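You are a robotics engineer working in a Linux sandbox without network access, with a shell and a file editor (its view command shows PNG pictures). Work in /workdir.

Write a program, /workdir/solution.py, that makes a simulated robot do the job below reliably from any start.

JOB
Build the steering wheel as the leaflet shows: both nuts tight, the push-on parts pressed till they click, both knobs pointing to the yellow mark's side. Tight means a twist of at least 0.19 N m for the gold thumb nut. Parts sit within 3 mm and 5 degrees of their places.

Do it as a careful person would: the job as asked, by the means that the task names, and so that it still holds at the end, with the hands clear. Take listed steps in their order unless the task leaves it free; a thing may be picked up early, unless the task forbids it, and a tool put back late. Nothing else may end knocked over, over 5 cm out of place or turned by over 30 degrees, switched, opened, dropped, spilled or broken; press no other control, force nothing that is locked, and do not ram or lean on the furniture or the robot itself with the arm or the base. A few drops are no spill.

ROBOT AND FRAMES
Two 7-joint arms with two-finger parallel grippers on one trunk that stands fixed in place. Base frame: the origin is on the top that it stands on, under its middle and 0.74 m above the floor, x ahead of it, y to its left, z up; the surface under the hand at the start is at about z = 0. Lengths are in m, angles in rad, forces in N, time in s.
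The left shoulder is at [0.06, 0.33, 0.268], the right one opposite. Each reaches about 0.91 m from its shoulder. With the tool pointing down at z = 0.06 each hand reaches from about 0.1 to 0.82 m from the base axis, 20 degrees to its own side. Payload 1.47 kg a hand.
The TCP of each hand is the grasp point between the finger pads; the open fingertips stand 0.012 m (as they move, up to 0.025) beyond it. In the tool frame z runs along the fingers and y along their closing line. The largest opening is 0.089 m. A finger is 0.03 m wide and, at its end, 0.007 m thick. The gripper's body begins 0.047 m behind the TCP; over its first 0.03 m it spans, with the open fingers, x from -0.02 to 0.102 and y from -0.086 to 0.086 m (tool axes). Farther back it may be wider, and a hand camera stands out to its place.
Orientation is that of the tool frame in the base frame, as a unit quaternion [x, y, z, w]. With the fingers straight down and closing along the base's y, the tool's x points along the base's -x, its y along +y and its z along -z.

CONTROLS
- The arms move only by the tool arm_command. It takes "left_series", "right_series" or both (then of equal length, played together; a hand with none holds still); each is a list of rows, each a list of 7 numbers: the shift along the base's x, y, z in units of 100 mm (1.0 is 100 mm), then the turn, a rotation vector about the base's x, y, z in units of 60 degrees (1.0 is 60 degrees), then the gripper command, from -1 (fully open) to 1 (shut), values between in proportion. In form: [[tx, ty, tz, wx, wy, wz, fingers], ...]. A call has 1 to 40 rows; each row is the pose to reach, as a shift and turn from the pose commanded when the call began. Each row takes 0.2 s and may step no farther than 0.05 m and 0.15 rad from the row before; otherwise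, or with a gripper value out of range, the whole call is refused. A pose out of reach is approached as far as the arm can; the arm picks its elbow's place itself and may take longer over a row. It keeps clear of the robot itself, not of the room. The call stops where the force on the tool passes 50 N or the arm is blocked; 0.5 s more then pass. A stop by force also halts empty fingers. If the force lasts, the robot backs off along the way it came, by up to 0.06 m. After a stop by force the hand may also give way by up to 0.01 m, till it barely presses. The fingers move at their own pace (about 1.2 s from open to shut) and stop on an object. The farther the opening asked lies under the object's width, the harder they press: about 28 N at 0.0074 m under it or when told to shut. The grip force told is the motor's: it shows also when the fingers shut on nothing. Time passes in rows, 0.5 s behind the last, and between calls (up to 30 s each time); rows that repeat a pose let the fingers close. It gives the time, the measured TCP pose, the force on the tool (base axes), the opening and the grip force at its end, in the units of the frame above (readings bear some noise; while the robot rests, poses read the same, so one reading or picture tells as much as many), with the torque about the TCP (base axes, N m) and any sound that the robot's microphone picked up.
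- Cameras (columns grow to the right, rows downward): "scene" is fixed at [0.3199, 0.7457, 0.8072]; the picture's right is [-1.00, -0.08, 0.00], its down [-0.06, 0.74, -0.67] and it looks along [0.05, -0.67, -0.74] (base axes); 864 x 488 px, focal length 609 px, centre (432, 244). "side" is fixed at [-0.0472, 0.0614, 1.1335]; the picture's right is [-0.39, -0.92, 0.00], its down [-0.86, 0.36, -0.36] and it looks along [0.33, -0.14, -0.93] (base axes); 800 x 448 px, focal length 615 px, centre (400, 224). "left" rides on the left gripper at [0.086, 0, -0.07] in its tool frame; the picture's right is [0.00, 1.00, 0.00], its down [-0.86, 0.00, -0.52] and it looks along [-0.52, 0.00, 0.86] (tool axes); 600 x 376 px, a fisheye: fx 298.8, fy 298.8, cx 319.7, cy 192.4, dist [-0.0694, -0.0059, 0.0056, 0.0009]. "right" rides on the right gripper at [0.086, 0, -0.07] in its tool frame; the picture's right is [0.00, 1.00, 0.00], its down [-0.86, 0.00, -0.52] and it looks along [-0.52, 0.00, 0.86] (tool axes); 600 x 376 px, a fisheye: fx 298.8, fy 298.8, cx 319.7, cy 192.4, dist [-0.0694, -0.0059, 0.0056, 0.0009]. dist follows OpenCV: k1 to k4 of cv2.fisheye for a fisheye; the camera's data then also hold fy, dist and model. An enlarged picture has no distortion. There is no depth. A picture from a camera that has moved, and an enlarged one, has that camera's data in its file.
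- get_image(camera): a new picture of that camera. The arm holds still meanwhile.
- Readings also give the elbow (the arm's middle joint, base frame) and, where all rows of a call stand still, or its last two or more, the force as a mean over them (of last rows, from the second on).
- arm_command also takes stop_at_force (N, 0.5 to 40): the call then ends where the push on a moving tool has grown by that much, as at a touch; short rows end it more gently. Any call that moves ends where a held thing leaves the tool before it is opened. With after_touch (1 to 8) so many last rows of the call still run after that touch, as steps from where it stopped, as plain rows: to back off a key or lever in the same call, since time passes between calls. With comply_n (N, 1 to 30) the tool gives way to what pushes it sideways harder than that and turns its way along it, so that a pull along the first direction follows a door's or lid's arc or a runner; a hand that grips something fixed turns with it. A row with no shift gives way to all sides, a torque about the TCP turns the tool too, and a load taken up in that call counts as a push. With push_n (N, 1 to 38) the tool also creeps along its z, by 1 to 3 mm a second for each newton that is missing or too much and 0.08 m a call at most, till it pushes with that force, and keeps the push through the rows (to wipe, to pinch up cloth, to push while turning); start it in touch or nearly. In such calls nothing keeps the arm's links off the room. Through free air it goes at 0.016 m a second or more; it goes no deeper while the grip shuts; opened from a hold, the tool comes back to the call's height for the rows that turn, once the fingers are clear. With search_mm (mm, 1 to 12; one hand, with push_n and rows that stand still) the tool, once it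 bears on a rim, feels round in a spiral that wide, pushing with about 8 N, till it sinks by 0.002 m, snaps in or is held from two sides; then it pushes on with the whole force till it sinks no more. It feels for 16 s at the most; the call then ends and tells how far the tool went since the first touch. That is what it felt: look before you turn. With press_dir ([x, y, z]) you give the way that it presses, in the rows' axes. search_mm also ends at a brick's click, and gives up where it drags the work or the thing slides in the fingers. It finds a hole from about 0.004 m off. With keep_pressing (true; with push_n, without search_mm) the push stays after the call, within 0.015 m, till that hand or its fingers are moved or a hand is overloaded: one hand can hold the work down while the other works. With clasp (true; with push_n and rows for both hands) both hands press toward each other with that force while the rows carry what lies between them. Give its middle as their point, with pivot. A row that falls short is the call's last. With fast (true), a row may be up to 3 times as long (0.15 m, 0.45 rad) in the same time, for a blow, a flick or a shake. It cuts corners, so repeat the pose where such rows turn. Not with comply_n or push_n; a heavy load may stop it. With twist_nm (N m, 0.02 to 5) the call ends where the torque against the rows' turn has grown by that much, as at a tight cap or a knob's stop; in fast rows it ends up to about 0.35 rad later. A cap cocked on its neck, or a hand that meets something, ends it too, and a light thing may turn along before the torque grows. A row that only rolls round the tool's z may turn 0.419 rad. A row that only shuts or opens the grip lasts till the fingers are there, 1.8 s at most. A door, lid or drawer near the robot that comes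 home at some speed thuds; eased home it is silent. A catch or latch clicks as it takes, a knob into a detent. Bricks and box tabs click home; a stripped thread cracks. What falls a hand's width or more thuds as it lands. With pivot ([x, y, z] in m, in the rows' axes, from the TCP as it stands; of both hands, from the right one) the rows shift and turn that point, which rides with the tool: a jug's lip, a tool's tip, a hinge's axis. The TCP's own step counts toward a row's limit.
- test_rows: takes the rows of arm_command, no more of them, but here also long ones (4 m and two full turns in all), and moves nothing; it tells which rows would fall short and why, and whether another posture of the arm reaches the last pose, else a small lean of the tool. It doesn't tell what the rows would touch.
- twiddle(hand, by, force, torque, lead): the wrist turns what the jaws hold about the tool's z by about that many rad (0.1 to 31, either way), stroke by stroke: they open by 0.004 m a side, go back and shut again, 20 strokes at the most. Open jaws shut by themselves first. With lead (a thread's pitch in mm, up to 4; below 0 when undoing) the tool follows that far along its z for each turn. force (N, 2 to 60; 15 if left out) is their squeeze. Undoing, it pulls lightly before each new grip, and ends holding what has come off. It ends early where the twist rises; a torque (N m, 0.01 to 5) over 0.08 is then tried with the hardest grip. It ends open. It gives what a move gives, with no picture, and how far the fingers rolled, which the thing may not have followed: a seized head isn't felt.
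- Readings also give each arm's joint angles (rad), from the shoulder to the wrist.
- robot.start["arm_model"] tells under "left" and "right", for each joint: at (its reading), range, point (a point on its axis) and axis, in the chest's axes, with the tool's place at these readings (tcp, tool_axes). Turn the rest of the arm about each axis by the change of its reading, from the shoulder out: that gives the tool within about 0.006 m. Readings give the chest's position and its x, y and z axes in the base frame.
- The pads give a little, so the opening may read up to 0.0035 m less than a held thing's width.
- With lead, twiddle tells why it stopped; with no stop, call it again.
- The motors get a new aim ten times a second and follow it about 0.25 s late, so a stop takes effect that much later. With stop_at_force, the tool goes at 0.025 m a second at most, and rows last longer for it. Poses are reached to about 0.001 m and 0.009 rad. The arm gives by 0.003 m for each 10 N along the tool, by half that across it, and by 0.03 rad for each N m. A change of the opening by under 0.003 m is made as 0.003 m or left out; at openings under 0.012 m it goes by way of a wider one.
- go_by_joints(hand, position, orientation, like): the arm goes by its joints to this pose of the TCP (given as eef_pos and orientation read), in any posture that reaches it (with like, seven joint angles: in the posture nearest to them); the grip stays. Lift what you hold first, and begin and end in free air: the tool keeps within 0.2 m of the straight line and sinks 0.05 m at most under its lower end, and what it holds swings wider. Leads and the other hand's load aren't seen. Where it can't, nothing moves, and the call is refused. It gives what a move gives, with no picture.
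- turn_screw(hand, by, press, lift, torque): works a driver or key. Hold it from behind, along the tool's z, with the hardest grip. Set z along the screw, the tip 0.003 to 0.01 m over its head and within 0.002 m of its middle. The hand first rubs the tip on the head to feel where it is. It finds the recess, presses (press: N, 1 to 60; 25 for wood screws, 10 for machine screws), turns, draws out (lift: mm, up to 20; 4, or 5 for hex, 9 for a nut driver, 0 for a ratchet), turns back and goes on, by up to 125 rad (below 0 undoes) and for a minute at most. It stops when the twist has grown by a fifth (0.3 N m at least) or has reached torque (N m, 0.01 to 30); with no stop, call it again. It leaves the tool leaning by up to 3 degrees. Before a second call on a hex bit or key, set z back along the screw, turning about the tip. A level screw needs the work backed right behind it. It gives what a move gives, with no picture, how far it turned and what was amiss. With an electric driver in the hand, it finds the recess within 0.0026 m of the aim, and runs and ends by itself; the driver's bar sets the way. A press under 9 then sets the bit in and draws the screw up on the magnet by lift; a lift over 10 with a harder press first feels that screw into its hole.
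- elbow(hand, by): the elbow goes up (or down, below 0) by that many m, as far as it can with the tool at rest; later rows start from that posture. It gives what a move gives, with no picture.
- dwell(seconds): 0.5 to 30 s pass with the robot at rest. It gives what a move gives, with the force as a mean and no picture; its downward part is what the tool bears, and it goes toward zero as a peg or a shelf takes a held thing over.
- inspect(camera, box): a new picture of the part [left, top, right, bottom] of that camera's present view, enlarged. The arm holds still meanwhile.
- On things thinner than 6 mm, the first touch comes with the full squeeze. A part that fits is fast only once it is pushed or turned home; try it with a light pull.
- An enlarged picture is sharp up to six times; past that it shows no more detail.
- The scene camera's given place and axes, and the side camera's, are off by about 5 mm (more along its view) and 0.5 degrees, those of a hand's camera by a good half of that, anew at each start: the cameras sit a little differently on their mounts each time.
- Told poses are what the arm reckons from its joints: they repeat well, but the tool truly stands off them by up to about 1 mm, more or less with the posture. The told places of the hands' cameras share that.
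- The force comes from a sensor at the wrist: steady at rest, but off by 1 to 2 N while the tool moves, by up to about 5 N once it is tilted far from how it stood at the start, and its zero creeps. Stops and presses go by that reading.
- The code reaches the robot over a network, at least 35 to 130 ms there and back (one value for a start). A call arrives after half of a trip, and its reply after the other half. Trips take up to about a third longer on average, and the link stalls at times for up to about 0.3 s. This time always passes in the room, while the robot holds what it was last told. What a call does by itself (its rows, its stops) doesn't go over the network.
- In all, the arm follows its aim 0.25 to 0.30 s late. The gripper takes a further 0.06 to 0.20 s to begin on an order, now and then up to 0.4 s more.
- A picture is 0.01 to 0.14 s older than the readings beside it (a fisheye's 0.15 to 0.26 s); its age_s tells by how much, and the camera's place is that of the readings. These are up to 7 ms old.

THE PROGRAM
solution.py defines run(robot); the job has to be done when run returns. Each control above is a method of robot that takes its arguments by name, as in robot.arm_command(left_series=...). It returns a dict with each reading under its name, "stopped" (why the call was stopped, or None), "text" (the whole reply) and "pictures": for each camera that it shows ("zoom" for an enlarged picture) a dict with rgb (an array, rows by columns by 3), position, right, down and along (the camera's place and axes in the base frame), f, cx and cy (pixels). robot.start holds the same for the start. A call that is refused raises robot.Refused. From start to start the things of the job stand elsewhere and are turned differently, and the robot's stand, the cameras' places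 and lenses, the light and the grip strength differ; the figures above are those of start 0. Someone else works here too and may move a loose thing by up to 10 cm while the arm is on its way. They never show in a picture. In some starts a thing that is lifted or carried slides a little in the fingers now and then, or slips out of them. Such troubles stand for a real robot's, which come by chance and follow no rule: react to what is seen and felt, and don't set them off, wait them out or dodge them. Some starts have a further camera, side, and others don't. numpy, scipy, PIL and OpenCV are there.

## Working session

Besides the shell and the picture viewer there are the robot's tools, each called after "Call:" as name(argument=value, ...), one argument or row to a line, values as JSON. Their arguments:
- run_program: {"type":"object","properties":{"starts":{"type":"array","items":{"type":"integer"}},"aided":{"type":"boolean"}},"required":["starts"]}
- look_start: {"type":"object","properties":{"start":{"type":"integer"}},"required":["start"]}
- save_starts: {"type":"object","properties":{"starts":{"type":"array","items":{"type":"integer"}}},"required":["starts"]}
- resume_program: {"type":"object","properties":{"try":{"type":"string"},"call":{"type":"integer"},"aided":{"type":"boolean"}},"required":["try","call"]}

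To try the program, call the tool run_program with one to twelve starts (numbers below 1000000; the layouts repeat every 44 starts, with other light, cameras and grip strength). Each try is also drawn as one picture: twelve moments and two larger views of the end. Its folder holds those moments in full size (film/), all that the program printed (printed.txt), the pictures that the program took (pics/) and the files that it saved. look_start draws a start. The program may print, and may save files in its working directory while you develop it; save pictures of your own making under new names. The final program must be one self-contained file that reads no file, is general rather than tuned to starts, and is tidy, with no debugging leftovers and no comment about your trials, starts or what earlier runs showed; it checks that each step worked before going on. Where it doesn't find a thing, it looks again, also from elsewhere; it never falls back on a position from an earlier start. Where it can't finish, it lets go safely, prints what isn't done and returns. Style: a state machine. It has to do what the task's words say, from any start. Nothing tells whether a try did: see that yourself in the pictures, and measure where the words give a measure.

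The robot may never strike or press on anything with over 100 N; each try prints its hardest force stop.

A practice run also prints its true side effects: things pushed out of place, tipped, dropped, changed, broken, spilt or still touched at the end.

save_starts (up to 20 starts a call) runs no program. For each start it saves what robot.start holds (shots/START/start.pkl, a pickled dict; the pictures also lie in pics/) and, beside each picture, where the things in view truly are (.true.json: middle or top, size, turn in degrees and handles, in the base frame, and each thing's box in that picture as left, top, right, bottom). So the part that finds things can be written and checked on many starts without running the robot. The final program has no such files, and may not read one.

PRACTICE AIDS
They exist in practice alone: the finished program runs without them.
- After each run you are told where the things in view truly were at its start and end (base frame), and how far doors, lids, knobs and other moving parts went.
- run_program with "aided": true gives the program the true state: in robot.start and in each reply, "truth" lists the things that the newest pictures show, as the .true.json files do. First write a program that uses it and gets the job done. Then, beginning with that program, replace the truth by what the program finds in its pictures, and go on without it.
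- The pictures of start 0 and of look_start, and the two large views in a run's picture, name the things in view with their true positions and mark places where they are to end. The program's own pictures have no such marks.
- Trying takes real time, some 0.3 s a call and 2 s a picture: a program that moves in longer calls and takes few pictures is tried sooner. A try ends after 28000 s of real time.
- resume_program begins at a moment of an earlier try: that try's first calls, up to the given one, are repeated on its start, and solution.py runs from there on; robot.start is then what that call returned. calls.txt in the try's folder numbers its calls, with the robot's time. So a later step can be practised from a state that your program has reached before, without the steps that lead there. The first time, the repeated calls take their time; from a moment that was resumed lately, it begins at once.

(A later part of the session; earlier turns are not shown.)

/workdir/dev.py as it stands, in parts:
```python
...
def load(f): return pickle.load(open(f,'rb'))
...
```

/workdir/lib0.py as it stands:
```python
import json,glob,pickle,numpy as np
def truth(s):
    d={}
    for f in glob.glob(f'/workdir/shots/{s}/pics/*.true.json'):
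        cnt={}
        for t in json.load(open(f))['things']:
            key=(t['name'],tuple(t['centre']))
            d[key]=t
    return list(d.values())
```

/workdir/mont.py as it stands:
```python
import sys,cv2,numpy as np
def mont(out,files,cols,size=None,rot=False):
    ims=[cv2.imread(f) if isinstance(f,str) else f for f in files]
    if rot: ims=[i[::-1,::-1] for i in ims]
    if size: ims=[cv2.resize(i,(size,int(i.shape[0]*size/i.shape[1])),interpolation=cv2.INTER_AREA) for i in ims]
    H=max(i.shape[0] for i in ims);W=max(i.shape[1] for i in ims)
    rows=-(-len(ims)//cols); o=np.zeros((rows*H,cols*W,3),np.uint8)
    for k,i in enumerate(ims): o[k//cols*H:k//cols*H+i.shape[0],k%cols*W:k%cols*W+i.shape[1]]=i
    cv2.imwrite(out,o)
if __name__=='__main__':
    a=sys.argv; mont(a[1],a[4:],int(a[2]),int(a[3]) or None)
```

View /workdir/v/a.png

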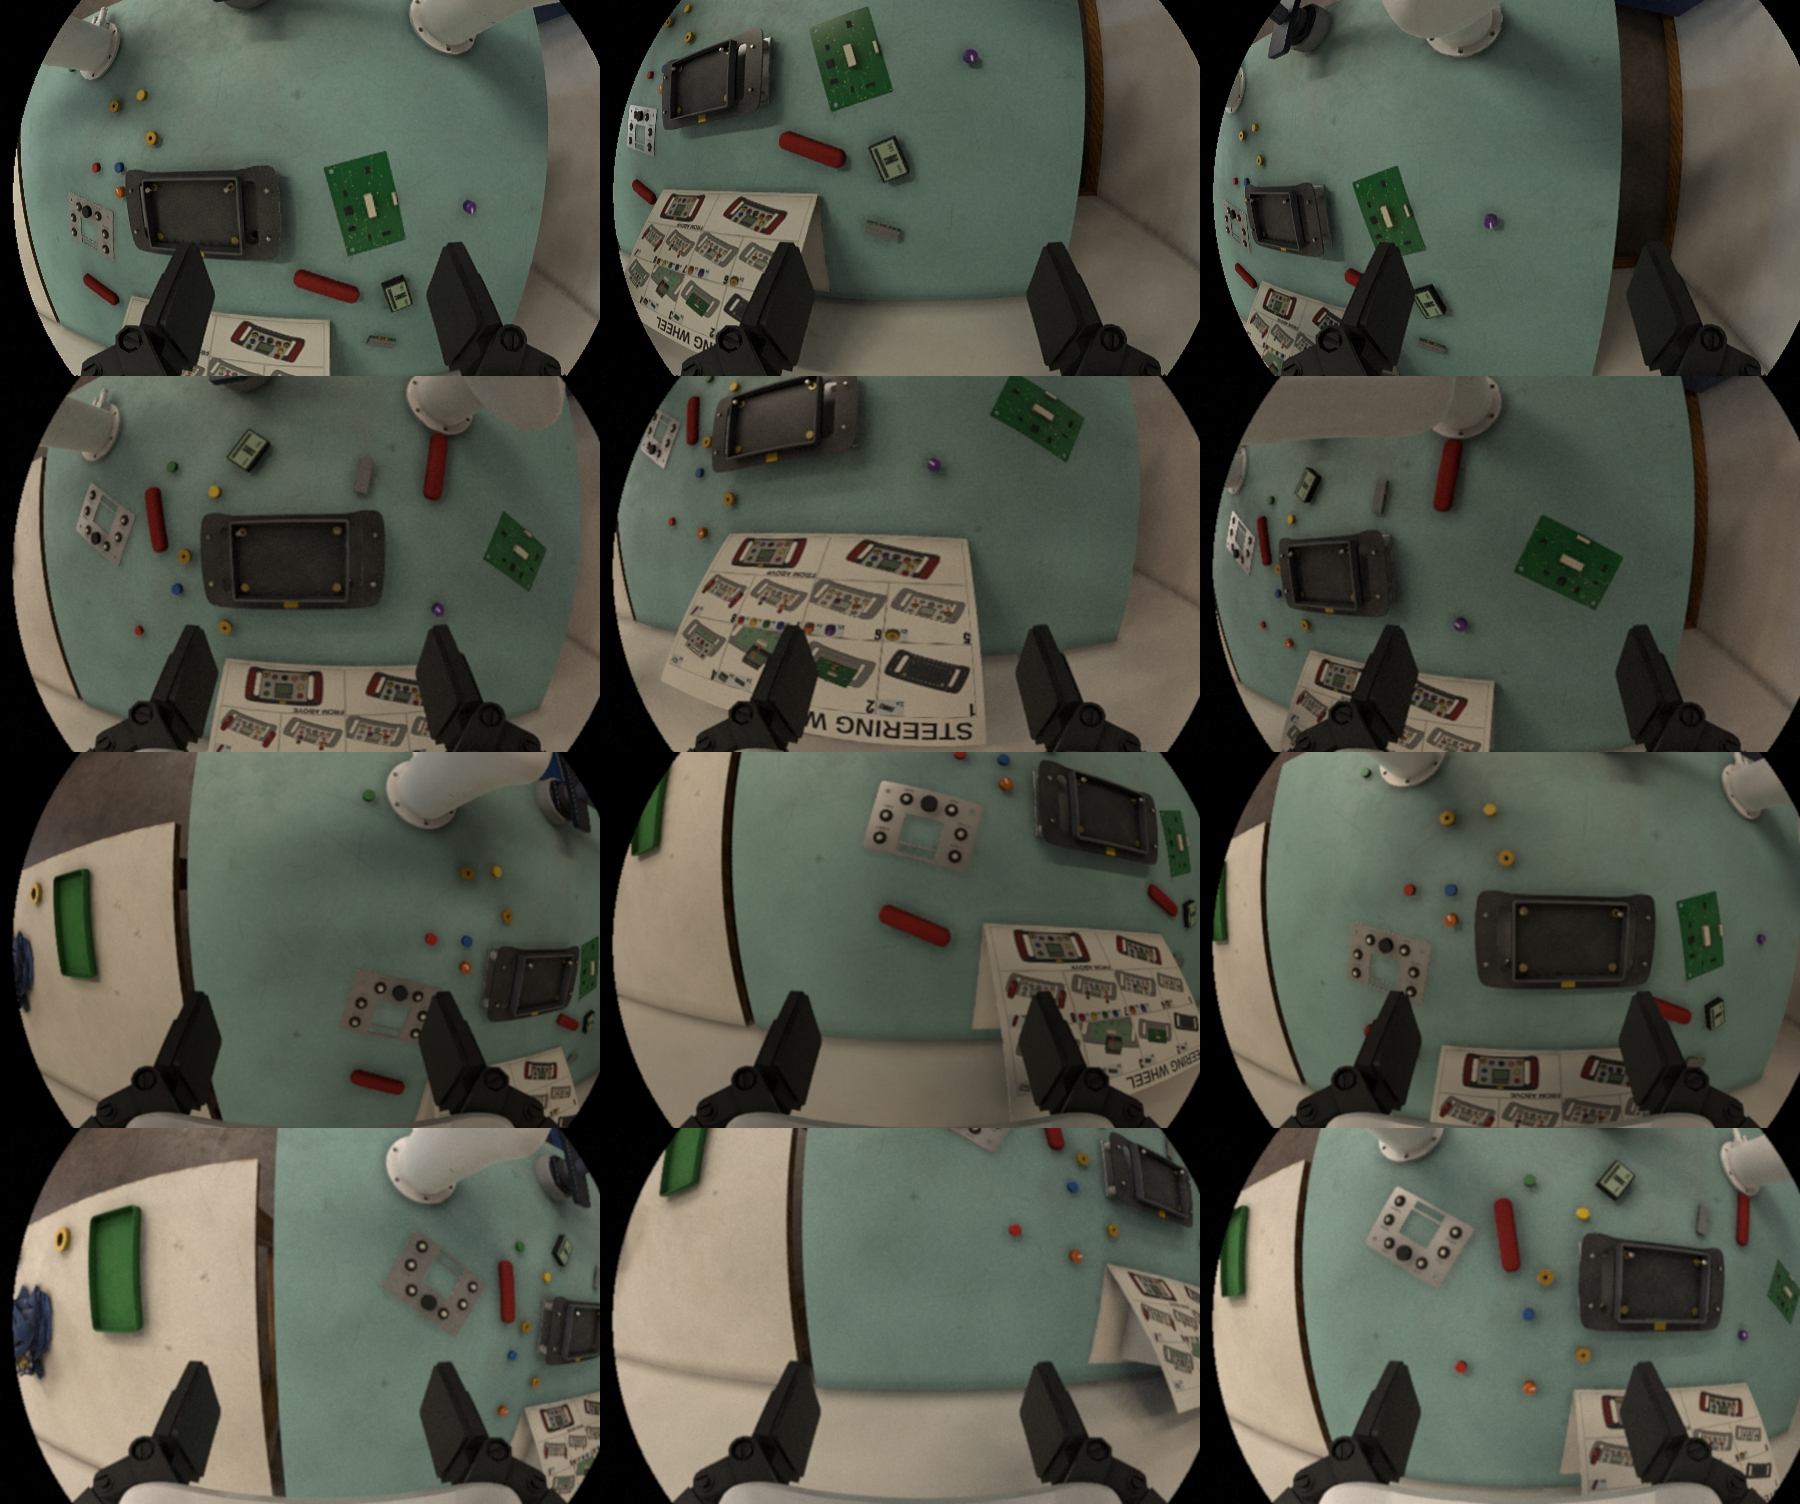

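```bash
cd /workdir && sed -n 150,220p solution.py; grep -n "=====" runs/021_start26/log.txt; awk '/===== gold/{c++} c==1' runs/021_start26/log.txt | cut -c1-420 | head -24
```

```text
        if k==0 and near is not None: t=min(b.things[name],key=lambda t:np.linalg.norm(np.array(t['centre'][:2])-near))
        for j in range(2):
            c=t['centre']; y=t['yaw']
            if t['tilt']>5: return False
            P=L(c,y,*loc,0); W1=W(*tgt,0); opts=[]
            for f in(0,180):
                for y1 in(range(0,360,30) if kind in('nut','cap') else [y+rel+f]):
                    r0=(y1-azi(h,P))%360; r1=(-90+rel+f-azi(h,W1))%360
                    if 25<r0<335 and 25<r1<335: opts.append((abs(r1-r0)+abs(r1-180)*(2 if kind=='nut' else .1),y1,-90+rel+f))
            _,y1,y2=min(opts); b.grip(h,op,quiet=True)
            gj(b,h,P+[0,0,0.17],down(np.radians(y1))); b.move(h,P+[0,0,0.1],quiet=True); b.zat(h,P,150,'_'); b.move(h,n=1,quiet=True)
            t2=find(b,name,P)
            if np.linalg.norm(np.array(t2['centre'])-c)<0.002: break
            t=t2
        b.move(h,P+[0,0,(zz+12)*1e-3],quiet=True); b.touch(h,0.012,step=0.004); b.grip(h,0)
        via=W1+(P-W1)/np.linalg.norm(P-W1)*min(0.2,np.linalg.norm(P-W1))
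        ok=not b.rel(h,[0,0,0.03],step=0.015,quiet=True)['stopped'] and b.last[h+'_finger_gap']>0.008
        if np.linalg.norm(P-W1)>0.25 and kind not in('board','face'): ok=ok and carry(b,h,via+[0,0,b.cmd[h][0][2]],y2)
        ok=ok and not b.move(h,b.cmd[h][0]*[1,1,0]+[0,0,(zz+95)*1e-3],step=0.03,quiet=True)['stopped'] and carry(b,h,W1+[0,0,(zz+95)*1e-3],y2)
        if ok: break
        b.move(h,b.pos(h)*[1,1,0]+[0,0,.2]); b.pic('scene','_'); b.move(h,n=1,quiet=True); b.truth(name)
    else: return False
    b.move(h,W(*tgt,zz+zb),step=0.02); n=name[:3]+str(int(b.last['clock'])); half=188 if kind in('board','face','grip') else 110
    def tr(): t=find(b,name,W1); b.p('   truth',t['centre'],t['yaw'],t['tilt'],t['foot_top_z'])
    b.see(h,b.pos(h)-[0,0,.03],half,n+'a'); tr(); b.touch(h,0.016); tr(); b.push(h,5 if kind in('board','face','nut') else 8,n=2,search_mm=3); tr()
    if kind=='nut':
        b.see(h,b.pos(h)-[0,0,.03],half,n+'b')
        for k in range(3):
            b.last=b.r.twiddle(hand=h,by=31,force=15,torque=0.25,lead=1.0); b.say(h,'twiddle'); b.sync(h); b.g[h]=1-2*b.last[h+'_finger_gap']/0.0888; b.see(h,b.pos(h)-[0,0,.03],half,n+'c%d'%k); tr()
            if b.last[h+'_eef_pos'][2]<(68.9+zz)*1e-3: break
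    elif kind not in('board','face'):
        for f in(15,22,30,38):
            r=b.push(h,f,n=3); tr()
            if 'heard' in r['text']: break
        b.see(h,b.pos(h)-[0,0,.03],half,n+'b')
    b.grip(h,min(op,b.last[h+'_finger_gap']+0.009)); b.rel(h,[0,0,0.06]); b.sync(h); b.see(h,W1+[0,0,.07],150,n+'d'); tr(); b.move(h,b.pos(h)*[1,1,0]+[0,0,.2],quiet=True)
    return True
def park(b,h):
    s=1 if h=='left' else -1; gj(b,h,[0.32,0.33*s,0.36],down(np.radians(-60*s)),tag='park')
def run(robot):
    b=B(robot); b.K={h:Kin(robot.start,h) for h in b.g}; b.things={}
    park(b,'left'); park(b,'right')
    seen={}
    for c in robot.start['pictures']:
        b.pic(c,'_'); b.move('left',n=1,quiet=True)
        for t in b.last['truth']+robot.start['truth']: seen[t['name'],tuple(t['centre'])]=t
    for n in('board','display','face','nut','orange','purple','green button','yellow','grip','wheel'): b.things[n]=[t for t in seen.values() if n in t['name']]
    W0[:2]=np.array(b.things['wheel'][0]['centre'][:2])-[0.0017,0]; bc=b.things['board'][0]['centre']
    if abs(bc[0]-0.413)<.002:
        gj(b,'left',[0.36,0.14,0.16],down(np.radians(180))); gj(b,'right',[0.36,-0.18,0.17],down(np.radians(90),np.radians(-50)))
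        for yaw in(180,90):
            b.move('left',None,down(np.radians(yaw)))
            for gap in(0,0.02,0.04,0.065,0.0888) if yaw==180 else(0.0888,0.02):
                b.grip('left',gap); b.see('right',b.pos('left')+[0,0,0.07],150,f'g{yaw}_{int(gap*1e3)}'); 
            b.see('right',b.pos('left')+[0,0,0.17],188,f'w{yaw}')
        park(b,'left'); park(b,'right'); h='right'; b.grip(h,0.03); res=[]
        p0,R0=b.cmd[h]
        for az in(-80,0,60):
          for d in(0.094,0.11,0.13,0.16,0.19,0.22):
            for rel,leans in((180,(0,-10,-20,-30)),(0,(0,15,30,45,60)),(90,(0,))):
              for lean in leans:
                P=np.array([0.06+d*np.cos(np.radians(az)),-0.33+d*np.sin(np.radians(az)),0.002+0.015*abs(np.sin(np.radians(lean)))]); p,R=tip(az+rel+(8 if rel==0 else 0),lean,P,0.0243)
                t=robot.test_rows(right_series=[[float(x) for x in(*((p-p0)*10),*(Rot.from_matrix(R@R0.T).as_rotvec()/(np.pi/3)),b.g[h])]])['text']
                q,ok,m=b.K[h].ik(p,R); b.p('reach',az,d,rel,lean,'m %.2f'%m,t[:200].replace('\n',' '))
        return
    if abs(bc[0]-0.17)<.01:
        for a in(('face','face'),('nut','nut',(66,-40),np.array([.25,-.09])),('orange','knob',(35,-33)),('green button','cap',(58,36))): assemble(b,'right',*a)
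        park(b,'right'); assemble(b,'left','grip','grip',(-117.5,0),np.array([.41,.14]))
    elif abs(bc[0]-0.42)<.005:
        for a in(('board','board'),('display','display'),('grip','grip',(-117.5,0),np.array([.44,.51]))): assemble(b,'left',*a)
        park(b,'left'); assemble(b,'right','face','face')
5:===== face
25:===== nut
45:===== orange
77:===== green button
101:===== grip
```

```bash
cd /workdir && python3 -c "
from lib0 import *
import collections
c=collections.Counter()
for s in range(34):
    T=truth(s)
    for t in T: c[(t['name'],t['tilt'])]+=1
print(c)
print([ (s,len(truth(s))) for s in range(34) if len(truth(s))!=16])
st=pickle.load(open('shots/7/start.pkl','rb')); print(st.keys()); print(st['arm_model']['right'])
"
```

```text
Counter({('gold thumb nut', 0): 68, ('red hand grip', 0): 68, ('green circuit board', 0): 34, ('aluminium face plate', 0): 34, ('dash display', 0): 34, ('shift light bar', 90): 34, ('orange knob', 0): 34, ('purple knob', 0): 34, ('red button cap', 0): 34, ('yellow button cap', 0): 34, ('green button cap', 0): 34, ('blue button cap', 0): 34, ('carbon wheel plate', 0): 34, ('leaflet', 0): 33})
[(5, 15)]
dict_keys(['stopped', 'text', 'clock', 'left_eef_pos', 'left_orientation', 'left_force', 'left_moment', 'left_finger_gap', 'left_gripper_force', 'left_joint angles', 'left_elbow', 'right_eef_pos', 'right_orientation', 'right_force', 'right_moment', 'right_finger_gap', 'right_gripper_force', 'right_joint angles', 'right_elbow', 'chest position', 'chest axes', 'pictures', 'arm_model'])
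{'at': [1.14616, -0.42848, -0.66916, 2.20365, -0.27175, 1.29259, -2.54294], 'range': [[-3.05433, 3.05433], [-2.02458, 2.05949], [-3.05433, 3.05433], [-0.05236, 3.15905], [-3.05433, 3.05433], [-1.65806, 3.10669], [-3.05433, 3.05433]], 'point': [[0.06, -0.33, 0.0], [0.06, -0.33, 0.0], [0.0098, -0.4409, 0.2665], [0.0549, -0.4202, 0.2837], [0.3556, -0.2402, 0.2612], [0.3556, -0.2402, 0.2612], [0.4183, -0.1974, 0.1642]], 'axis': [[0.0, 0.0, 1.0], [-0.9112, 0.412, 0.0], [-0.1712, -0.3786, 0.9096], [-0.4822, 0.8373, 0.2578], [0.7941, 0.542, -0.2751], [-0.5638, 0.8259, -0.0003], [-0.0002, -0.0005, -1.0]], 'slides': [False, False, False, False, False, False, False], 'tcp': [0.4183, -0.1975, 0.0144], 'tool_axes': [[-1.0, -0.0003, 0.0002], [-0.0003, 1.0, -0.0005], [-0.0002, -0.0005, -1.0]]}
```

```bash
cd /workdir && sed -n 25,76p runs/021_start26/log.txt | cut -c1-520
```

```text
===== nut
gj t=54.1 r [0.2487, -0.09, 0.1696] [  0.1   0.  -60.2] e [-0.3  0.  -0.4] F [-0.1, -0.2, 0.4] M [0.02, -0.01, 0.0] gap 0.04 0.1 q7 -1.189
   dt 2.4 dq 1.50 [ 0.9  -0.5   0.    2.69  0.    0.96 -1.19] [0.897, -0.506, 0.009, 2.69, 0.003, 0.956, -1.189]
touch t=58.4 r [0.2492, -0.0901, 0.0321] [  0.1  -0.1 -60.2] e [ 0.2 -0.1 -0.3] F [0.2, 0.0, 0.1] M [-0.01, 0.03, 0.01] gap 0.04 0.1 q7 -1.187
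grip t=59.7 r [0.2492, -0.0901, 0.0322] [  0.1  -0.1 -60.2] e [ 0.2 -0.1 -0.2] F [0.0, -0.2, 0.2] M [0.01, 0.01, 0.01] gap 0.0232 28.2 q7 -1.187
carry t=63.3 r [0.3397, -0.1362, 0.127] [ -0.   -0.  -90.2] e [ 0.4 -0.2 -0.4] F [-0.1, -0.2, -0.4] M [0.03, -0.01, 0.01] gap 0.0232 28.0 q7 -0.942
   elbow [0.038, -0.3519, 0.5638] [0.67, -0.283, -0.066, 2.648, -0.026, 0.775, -0.942]
move t=64.1 r [0.3389, -0.1361, 0.1125] [  0.1   0.1 -90. ] e [-0.4 -0.1  0.1] F [-0.2, 0.0, -0.2] M [0.0, -0.02, 0.01] gap 0.0232 27.7 q7 -0.946
   truth [0.339, -0.136, 0.088] 140.0 0 [0.08, 0.096]
touch t=66.7 r [0.3387, -0.1361, 0.1069] [ -0.4   0.1 -90. ] e [-0.6 -0.1 10.5] F [-0.2, -0.1, 0.1] M [-0.01, 0.02, 0.03] gap 0.0223 27.6 q7 -0.949 stopped in row 4 (right hand): the force on the tool changed by as much as was asked; the commanded pose now lies on the row's line, as far along as the tool got
   truth [0.339, -0.136, 0.081] 128.0 0 [0.074, 0.089]
push5 t=72.4 r [0.3381, -0.1368, 0.1067] [  0.6   0.3 -90.6] e [-0.6 -0.7 -0.2] F [-0.2, 0.5, 0.3] M [0.03, 0.03, 0.02] gap 0.022 28.1 q7 -0.941 the right tool went since the first touch: [-0.0006, -0.0005, -0.0002] stopped in row 2 (right hand): it sank and bears again, or is held from two sides; the commanded pose is now the measured one
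   truth [0.338, -0.137, 0.081] 126.0 0 [0.074, 0.089]
twiddle t=136.0 r [0.3371, -0.1368, 0.1028] [-0.7 -0.7 48.7] e [-1.   0.  -3.9] F [-0.2, -0.1, -0.1] M [0.0, -0.02, 0.01] gap 0.0345 0.0 q7 2.721 fingers rolled: 19.548 strokes: 7
   truth [0.338, -0.136, 0.078] 85.0 0 [0.071, 0.086]
twiddle t=203.0 r [0.3356, -0.1349, 0.0986] [ -0.6   0.4 141. ] e [-1.5  1.9 -4.2] F [0.0, 0.2, -0.2] M [-0.03, 0.01, 0.01] gap 0.0339 0.0 q7 1.15 fingers rolled: 11.781 strokes: 7 stopped: the twist at the wrist rose to the torque asked for
   truth [0.336, -0.135, 0.077] 115.0 0 [0.069, 0.084]
grip t=205.2 r [0.3353, -0.1353, 0.0982] [ -0.6   0.6 141. ] e [-0.3 -0.4 -0.4] F [-1.2, -1.5, -0.9] M [-0.04, 0.02, 0.03] gap 0.0397 0.1 q7 1.152
move t=206.2 r [0.3351, -0.1347, 0.159] [ -0.9   0.3 141. ] e [-0.5  0.2  0.4] F [0.1, -0.2, -0.2] M [0.02, 0.01, 0.01] gap 0.04 0.0 q7 1.11
   truth [0.336, -0.135, 0.077] 115.0 0 [0.069, 0.084]
===== orange
gj t=210.2 r [0.3081, -0.2498, 0.1701] [  0.    0.1 107. ] e [ 0.1 -0.8  0.1] F [-0.1, -0.3, -0.1] M [0.03, -0.01, 0.0] gap 0.04 0.1 q7 1.585
   dt 1.4 dq 0.48 [ 0.32 -0.7   0.    2.81  0.    1.03  1.59] [0.309, -0.702, 0.003, 2.81, 0.003, 1.035, 1.585]
touch t=214.3 r [0.3079, -0.2489, 0.0309] [  0.1   0.  106.8] e [-0.1  0.1  0.5] F [0.0, 0.1, 0.0] M [-0.02, 0.0, 0.01] gap 0.04 0.1 q7 1.576
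grip t=215.7 r [0.3078, -0.2489, 0.0309] [  0.1   0.  106.8] e [-0.2  0.1  0.5] F [0.1, 0.2, -0.1] M [-0.04, 0.02, 0.01] gap 0.0 22.5 q7 1.576
move t=218.1 r [0.3067, -0.2496, 0.1998] [  0.   -0.1 106.9] e [-0.9 -0.3 -0.2] F [-0.5, 0.4, -0.5] M [-0.07, -0.06, 0.0] gap 0.0 22.9 q7 1.578
   truth orange knob [0.267, -0.198, 0.009] 107.0 0 [0.0, 0.018]
gj t=221.3 r [0.2669, -0.1977, 0.1699] [ -0.1   0.1 107. ] e [-0.1  0.3 -0.1] F [0.2, -0.1, -0.1] M [0.03, 0.04, 0.01] gap 0.04 0.2 q7 1.82
   dt 1.0 dq 0.24 [ 0.57 -0.78  0.    2.85 -0.    1.07  1.84] [0.532, -0.777, 0.037, 2.85, 0.028, 1.068, 1.82]
touch t=225.5 r [0.2663, -0.1982, 0.03] [  0.1   0.  106.8] e [-0.7 -0.2 -0.4] F [-0.1, 0.0, -0.1] M [-0.01, -0.01, 0.01] gap 0.04 0.0 q7 1.803
grip t=226.9 r [0.2663, -0.1982, 0.0301] [  0.1   0.  106.8] e [-0.7 -0.2 -0.3] F [0.2, -0.1, -0.1] M [0.01, 0.01, 0.01] gap 0.02 28.3 q7 1.803
carry t=232.2 r [0.3071, -0.1515, 0.1251] [-0.1  0.   8.7] e [ 0.4  0.  -0.3] F [0.1, 0.0, 0.0] M [0.0, 0.02, 0.01] gap 0.02 27.5 q7 3.058
   elbow [-0.085, -0.228, 0.5071] [-0.363, -0.719, 1.004, 2.714, 0.717, 1.002, 3.058]
carry t=233.6 r [0.3148, -0.1419, 0.1252] [  0.    0.  -12.4] e [-31.5 -36.9  -0.2] F [-0.1, 0.2, -0.2] M [-0.03, -0.02, 0.01] gap 0.02 27.8 q7 3.063 right hand out of reach, approached as far as the arm can: row 4 (row 4: the arm would meet the robot's body; short by 0.006 m and 0.157 rad)
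   elbow [-0.1052, -0.09, 0.328] [-0.799, -1.426, 1.225, 2.604, 1.201, 1.618, 3.063]
move t=234.6 r [0.3341, -0.1189, 0.1172] [ -0.1  -0.1 -12.4] e [-12.2 -13.9   4.8] F [0.0, 0.1, -0.2] M [-0.02, -0.01, 0.02] gap 0.02 27.9 q7 3.063 right hand out of reach, approached as far as the arm can: row 2 (row 2: the arm would meet the robot's body; short by 0.003 m and 0.0 rad)
   truth [0.334, -0.119, 0.096] -12.0 0 [0.087, 0.105]
touch t=237.0 r [0.334, -0.1192, 0.114] [  0.   -0.1 -12.4] e [-0.1 -0.3 12.8] F [-0.2, -0.1, 0.4] M [-0.03, 0.0, 0.0] gap 0.02 28.2 q7 3.063 stopped in row 4 (right hand): the force on the tool changed by as much as was asked; the commanded pose now lies on the row's line, as far along as the tool got
   truth [0.334, -0.119, 0.093] -12.0 0 [0.084, 0.102]
push8 t=251.6 r [0.3327, -0.1178, 0.114] [ -0.5   0.  -11.4] e [-1.3  1.4  0. ] F [-0.1, 0.1, 0.2] M [-0.02, 0.04, 0.01] gap 0.02 27.5 q7 3.044 right hand out of reach, approached as far as the arm can: row 2 (row 2: the arm would meet the robot's body; short by 0.0 m and 0.0 rad) the right tool went since the first touch: [-0.0012, 0.0013, 0.0] the right forearm leant on something, up to 8 N stops so far: 1 stopped in row 2 (right hand): the arm was blocked (arm near the robot's body); the commanded pose is now th
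   truth [0.333, -0.118, 0.093] -11.0 1 [0.084, 0.102]
push15 t=252.8 r [0.3328, -0.1177, 0.114] [ -0.6  -0.1 -11.3] e [0.1 0.1 0. ] F [-5.1, -1.9, 16.2] M [-0.16, 0.08, -0.03] gap 0.02 27.7 q7 3.047 stops so far: 1
   truth [0.333, -0.117, 0.093] -11.0 1 [0.084, 0.102]
push22 t=254.0 r [0.3329, -0.1175, 0.1138] [ -0.6  -0.2 -11.4] e [ 0.1  0.2 -0.2] F [-6.8, -2.7, 22.7] M [-0.23, 0.14, -0.05] gap 0.02 27.8 q7 3.049 stops so far: 1
   truth [0.333, -0.117, 0.093] -11.0 1 [0.084, 0.102]
push30 t=255.1 r [0.3331, -0.1174, 0.1137] [ -0.6  -0.2 -11.4] e [ 0.2  0.1 -0.1] F [-8.8, -4.0, 30.1] M [-0.33, 0.15, -0.06] gap 0.02 27.6 q7 3.056 stops so far: 1
   truth [0.333, -0.117, 0.093] -12.0 2 [0.083, 0.102]
push38 t=256.3 r [0.3332, -0.1173, 0.1136] [ -0.6  -0.2 -11.4] e [ 0.1  0.1 -0.1] F [-10.2, -3.3, 38.6] M [-0.39, 0.25, -0.08] gap 0.02 27.6 q7 3.054 stops so far: 1
   truth [0.333, -0.117, 0.093] -12.0 2 [0.083, 0.102]
grip t=259.1 r [0.3334, -0.1171, 0.1137] [ -0.6  -0.2 -11.4] e [0.2 0.2 0.1] F [-0.4, 0.5, 0.0] M [0.04, -0.04, 0.01] gap 0.0287 0.5 q7 3.056 stops so far: 1
move t=260.1 r [0.3328, -0.1178, 0.137] [ -0.3   0.2 -11.4] e [ -0.4  -0.5 -36.6] F [-0.1, 0.3, 0.0] M [-0.04, -0.02, 0.01] gap 0.0287 0.1 q7 3.058 right hand out of reach, approached as far as the arm can: row 2 (row 2: the arm would meet the robot's body; short by 0.02 m and 0.0 rad) stops so far: 1
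   truth [0.257, -0.173, 0.009] -109.0 180 [0.0, 0.018]
```

```bash
cd /workdir && cat runs/*/log.txt | grep -o "heard:[^|]*" | cut -c1-60 | sort | uniq -c | sort -rn | head; cat runs/*/log.txt | grep -o "stopped[^;]*" | sed 's/row [0-9]*/row N/; s/right\|left hand/H/' | cut -c1-140 | sort | uniq -c | sort -rn | head -20; cat c_fing.py | head -40; cat leaf.py | head -30
```

```text
      3 heard: snap
      1 heard: thud stopped in row 4 (left hand): the held thing lef
      1 heard: thud stopped in row 2 (right hand): the held thing le
      1 heard: snap stops so far: 1, the hardest at 50 N
      1 heard: snap stops so far: 1
     40 stopped in row N (H hand): the force on the tool changed by as much as was asked
     14 stopped in row N (H): the force on the tool changed by as much as was asked
      7 stopped in row N (H hand): it sank and bears again, or is held from two sides
      6 stopped in row N (H): it sank and bears again, or is held from two sides
      5 stopped in row N (H): the held thing left the tool
      5 stopped in row N (H hand): the held thing left the tool
      2 stopped: the twist at the wrist rose to the torque asked for
      2 stopped in row N (H): the arm was blocked (hand on something outside)
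      2 stopped in row N (H hand): the force on the tool passed its limit at 50 N (the readings are from after the stop)
      1 stopped', 'text', 'clock', 'left_eef_pos', 'left_orientation', 'left_force', 'left_mean force', 'left_moment', 'left_finger_gap', 'left_grip
      1 stopped in row N (H hand): the arm was blocked (arm near the robot's body)
from dev import *
G=(0,10,20,30,40,55,70,88); ps=[load(f'runs/008_start0/fing{g}.pkl') for g in G]
print([(p['hand'],p['state'][p['hand']+'_finger_gap']) for p in ps])
def tipat(gap): return np.interp(gap,[0,15,30,40,55,70,80,88.8],[23.8,24.4,24.4,23.9,21.5,18.2,15.1,11.6])
out=[]
for p,G_ in zip(ps,G):
    gap=p['state'][p['hand']+'_finger_gap']*1e3; t=tipat(gap)
    def fing(g):
        S=[]
        for s in(1,-1):
            q=ring(0,g.t-19,g.w,38,0,g.r)
            S.append(Solid('dark',np.vstack([np.c_[q[:,0],np.full(len(q),s*y),q[:,1]] for y in(g.i,g.i+g.th)])))
            S.append(block('dark',0,s*(g.i+g.cy/2+6),g.cw,g.cy,g.t-45,g.t-g.cz))
        return Model(*S)
    if G_ in(20,55,88):
        v=View(p); mod,Ms,_=bundle([v],fing,dict(t=t,w=30.5,r=2,i=gap/2,th=6.5,cw=16,cy=8,cz=7),toolpose(p),['t','i'],reaches=(4,3,2,1.5,1,.7,.7,.7),posesig=(5,5,5,.01,.01,.01),viewsig=.01)
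        print('   delta',-apply(inverse(toolpose(p)),Ms[0][:3,3])*1e3); out.append(draw(v,[Body(mod,Ms[0])]))
mont('v/b.png',out,3,660)
from lib0 import *
from base import project
from mont import mont
import cv2
out=[]
for s in range(34):
    T=truth(s); d=pickle.load(open(f'shots/{s}/start.pkl','rb'))
    l=[t for t in T if 'leaflet' in t['name']]
    if not l: continue
    l=l[0]; a=np.radians(l['yaw']); ex=np.array([np.cos(a),np.sin(a),0]); ey=np.array([-np.sin(a),np.cos(a),0])
    u,z=np.meshgrid(np.linspace(-0.21,0.21,300),np.linspace(0.1,0.0,90))
    X=np.array([*l['centre'][:2],0])+u[...,None]*ex+(-0.095+z*0.70)[...,None]*ey+z[...,None]*np.array([0,0,1])
    row=[]
    for c in('left','right','side'):
        p=d['pictures'][c]; uv=project(p,X.reshape(-1,3)).reshape(90,300,2).astype(np.float32)
        row.append(np.clip(cv2.remap(p['rgb'][...,::-1],uv[...,0],uv[...,1],cv2.INTER_CUBIC)*1.6,0,255).astype(np.uint8))
    im=np.hstack(row); cv2.putText(im,str(s),(5,20),0,.7,(0,0,255),2); out.append(im)
mont('v/leaf.png',out,2)
```

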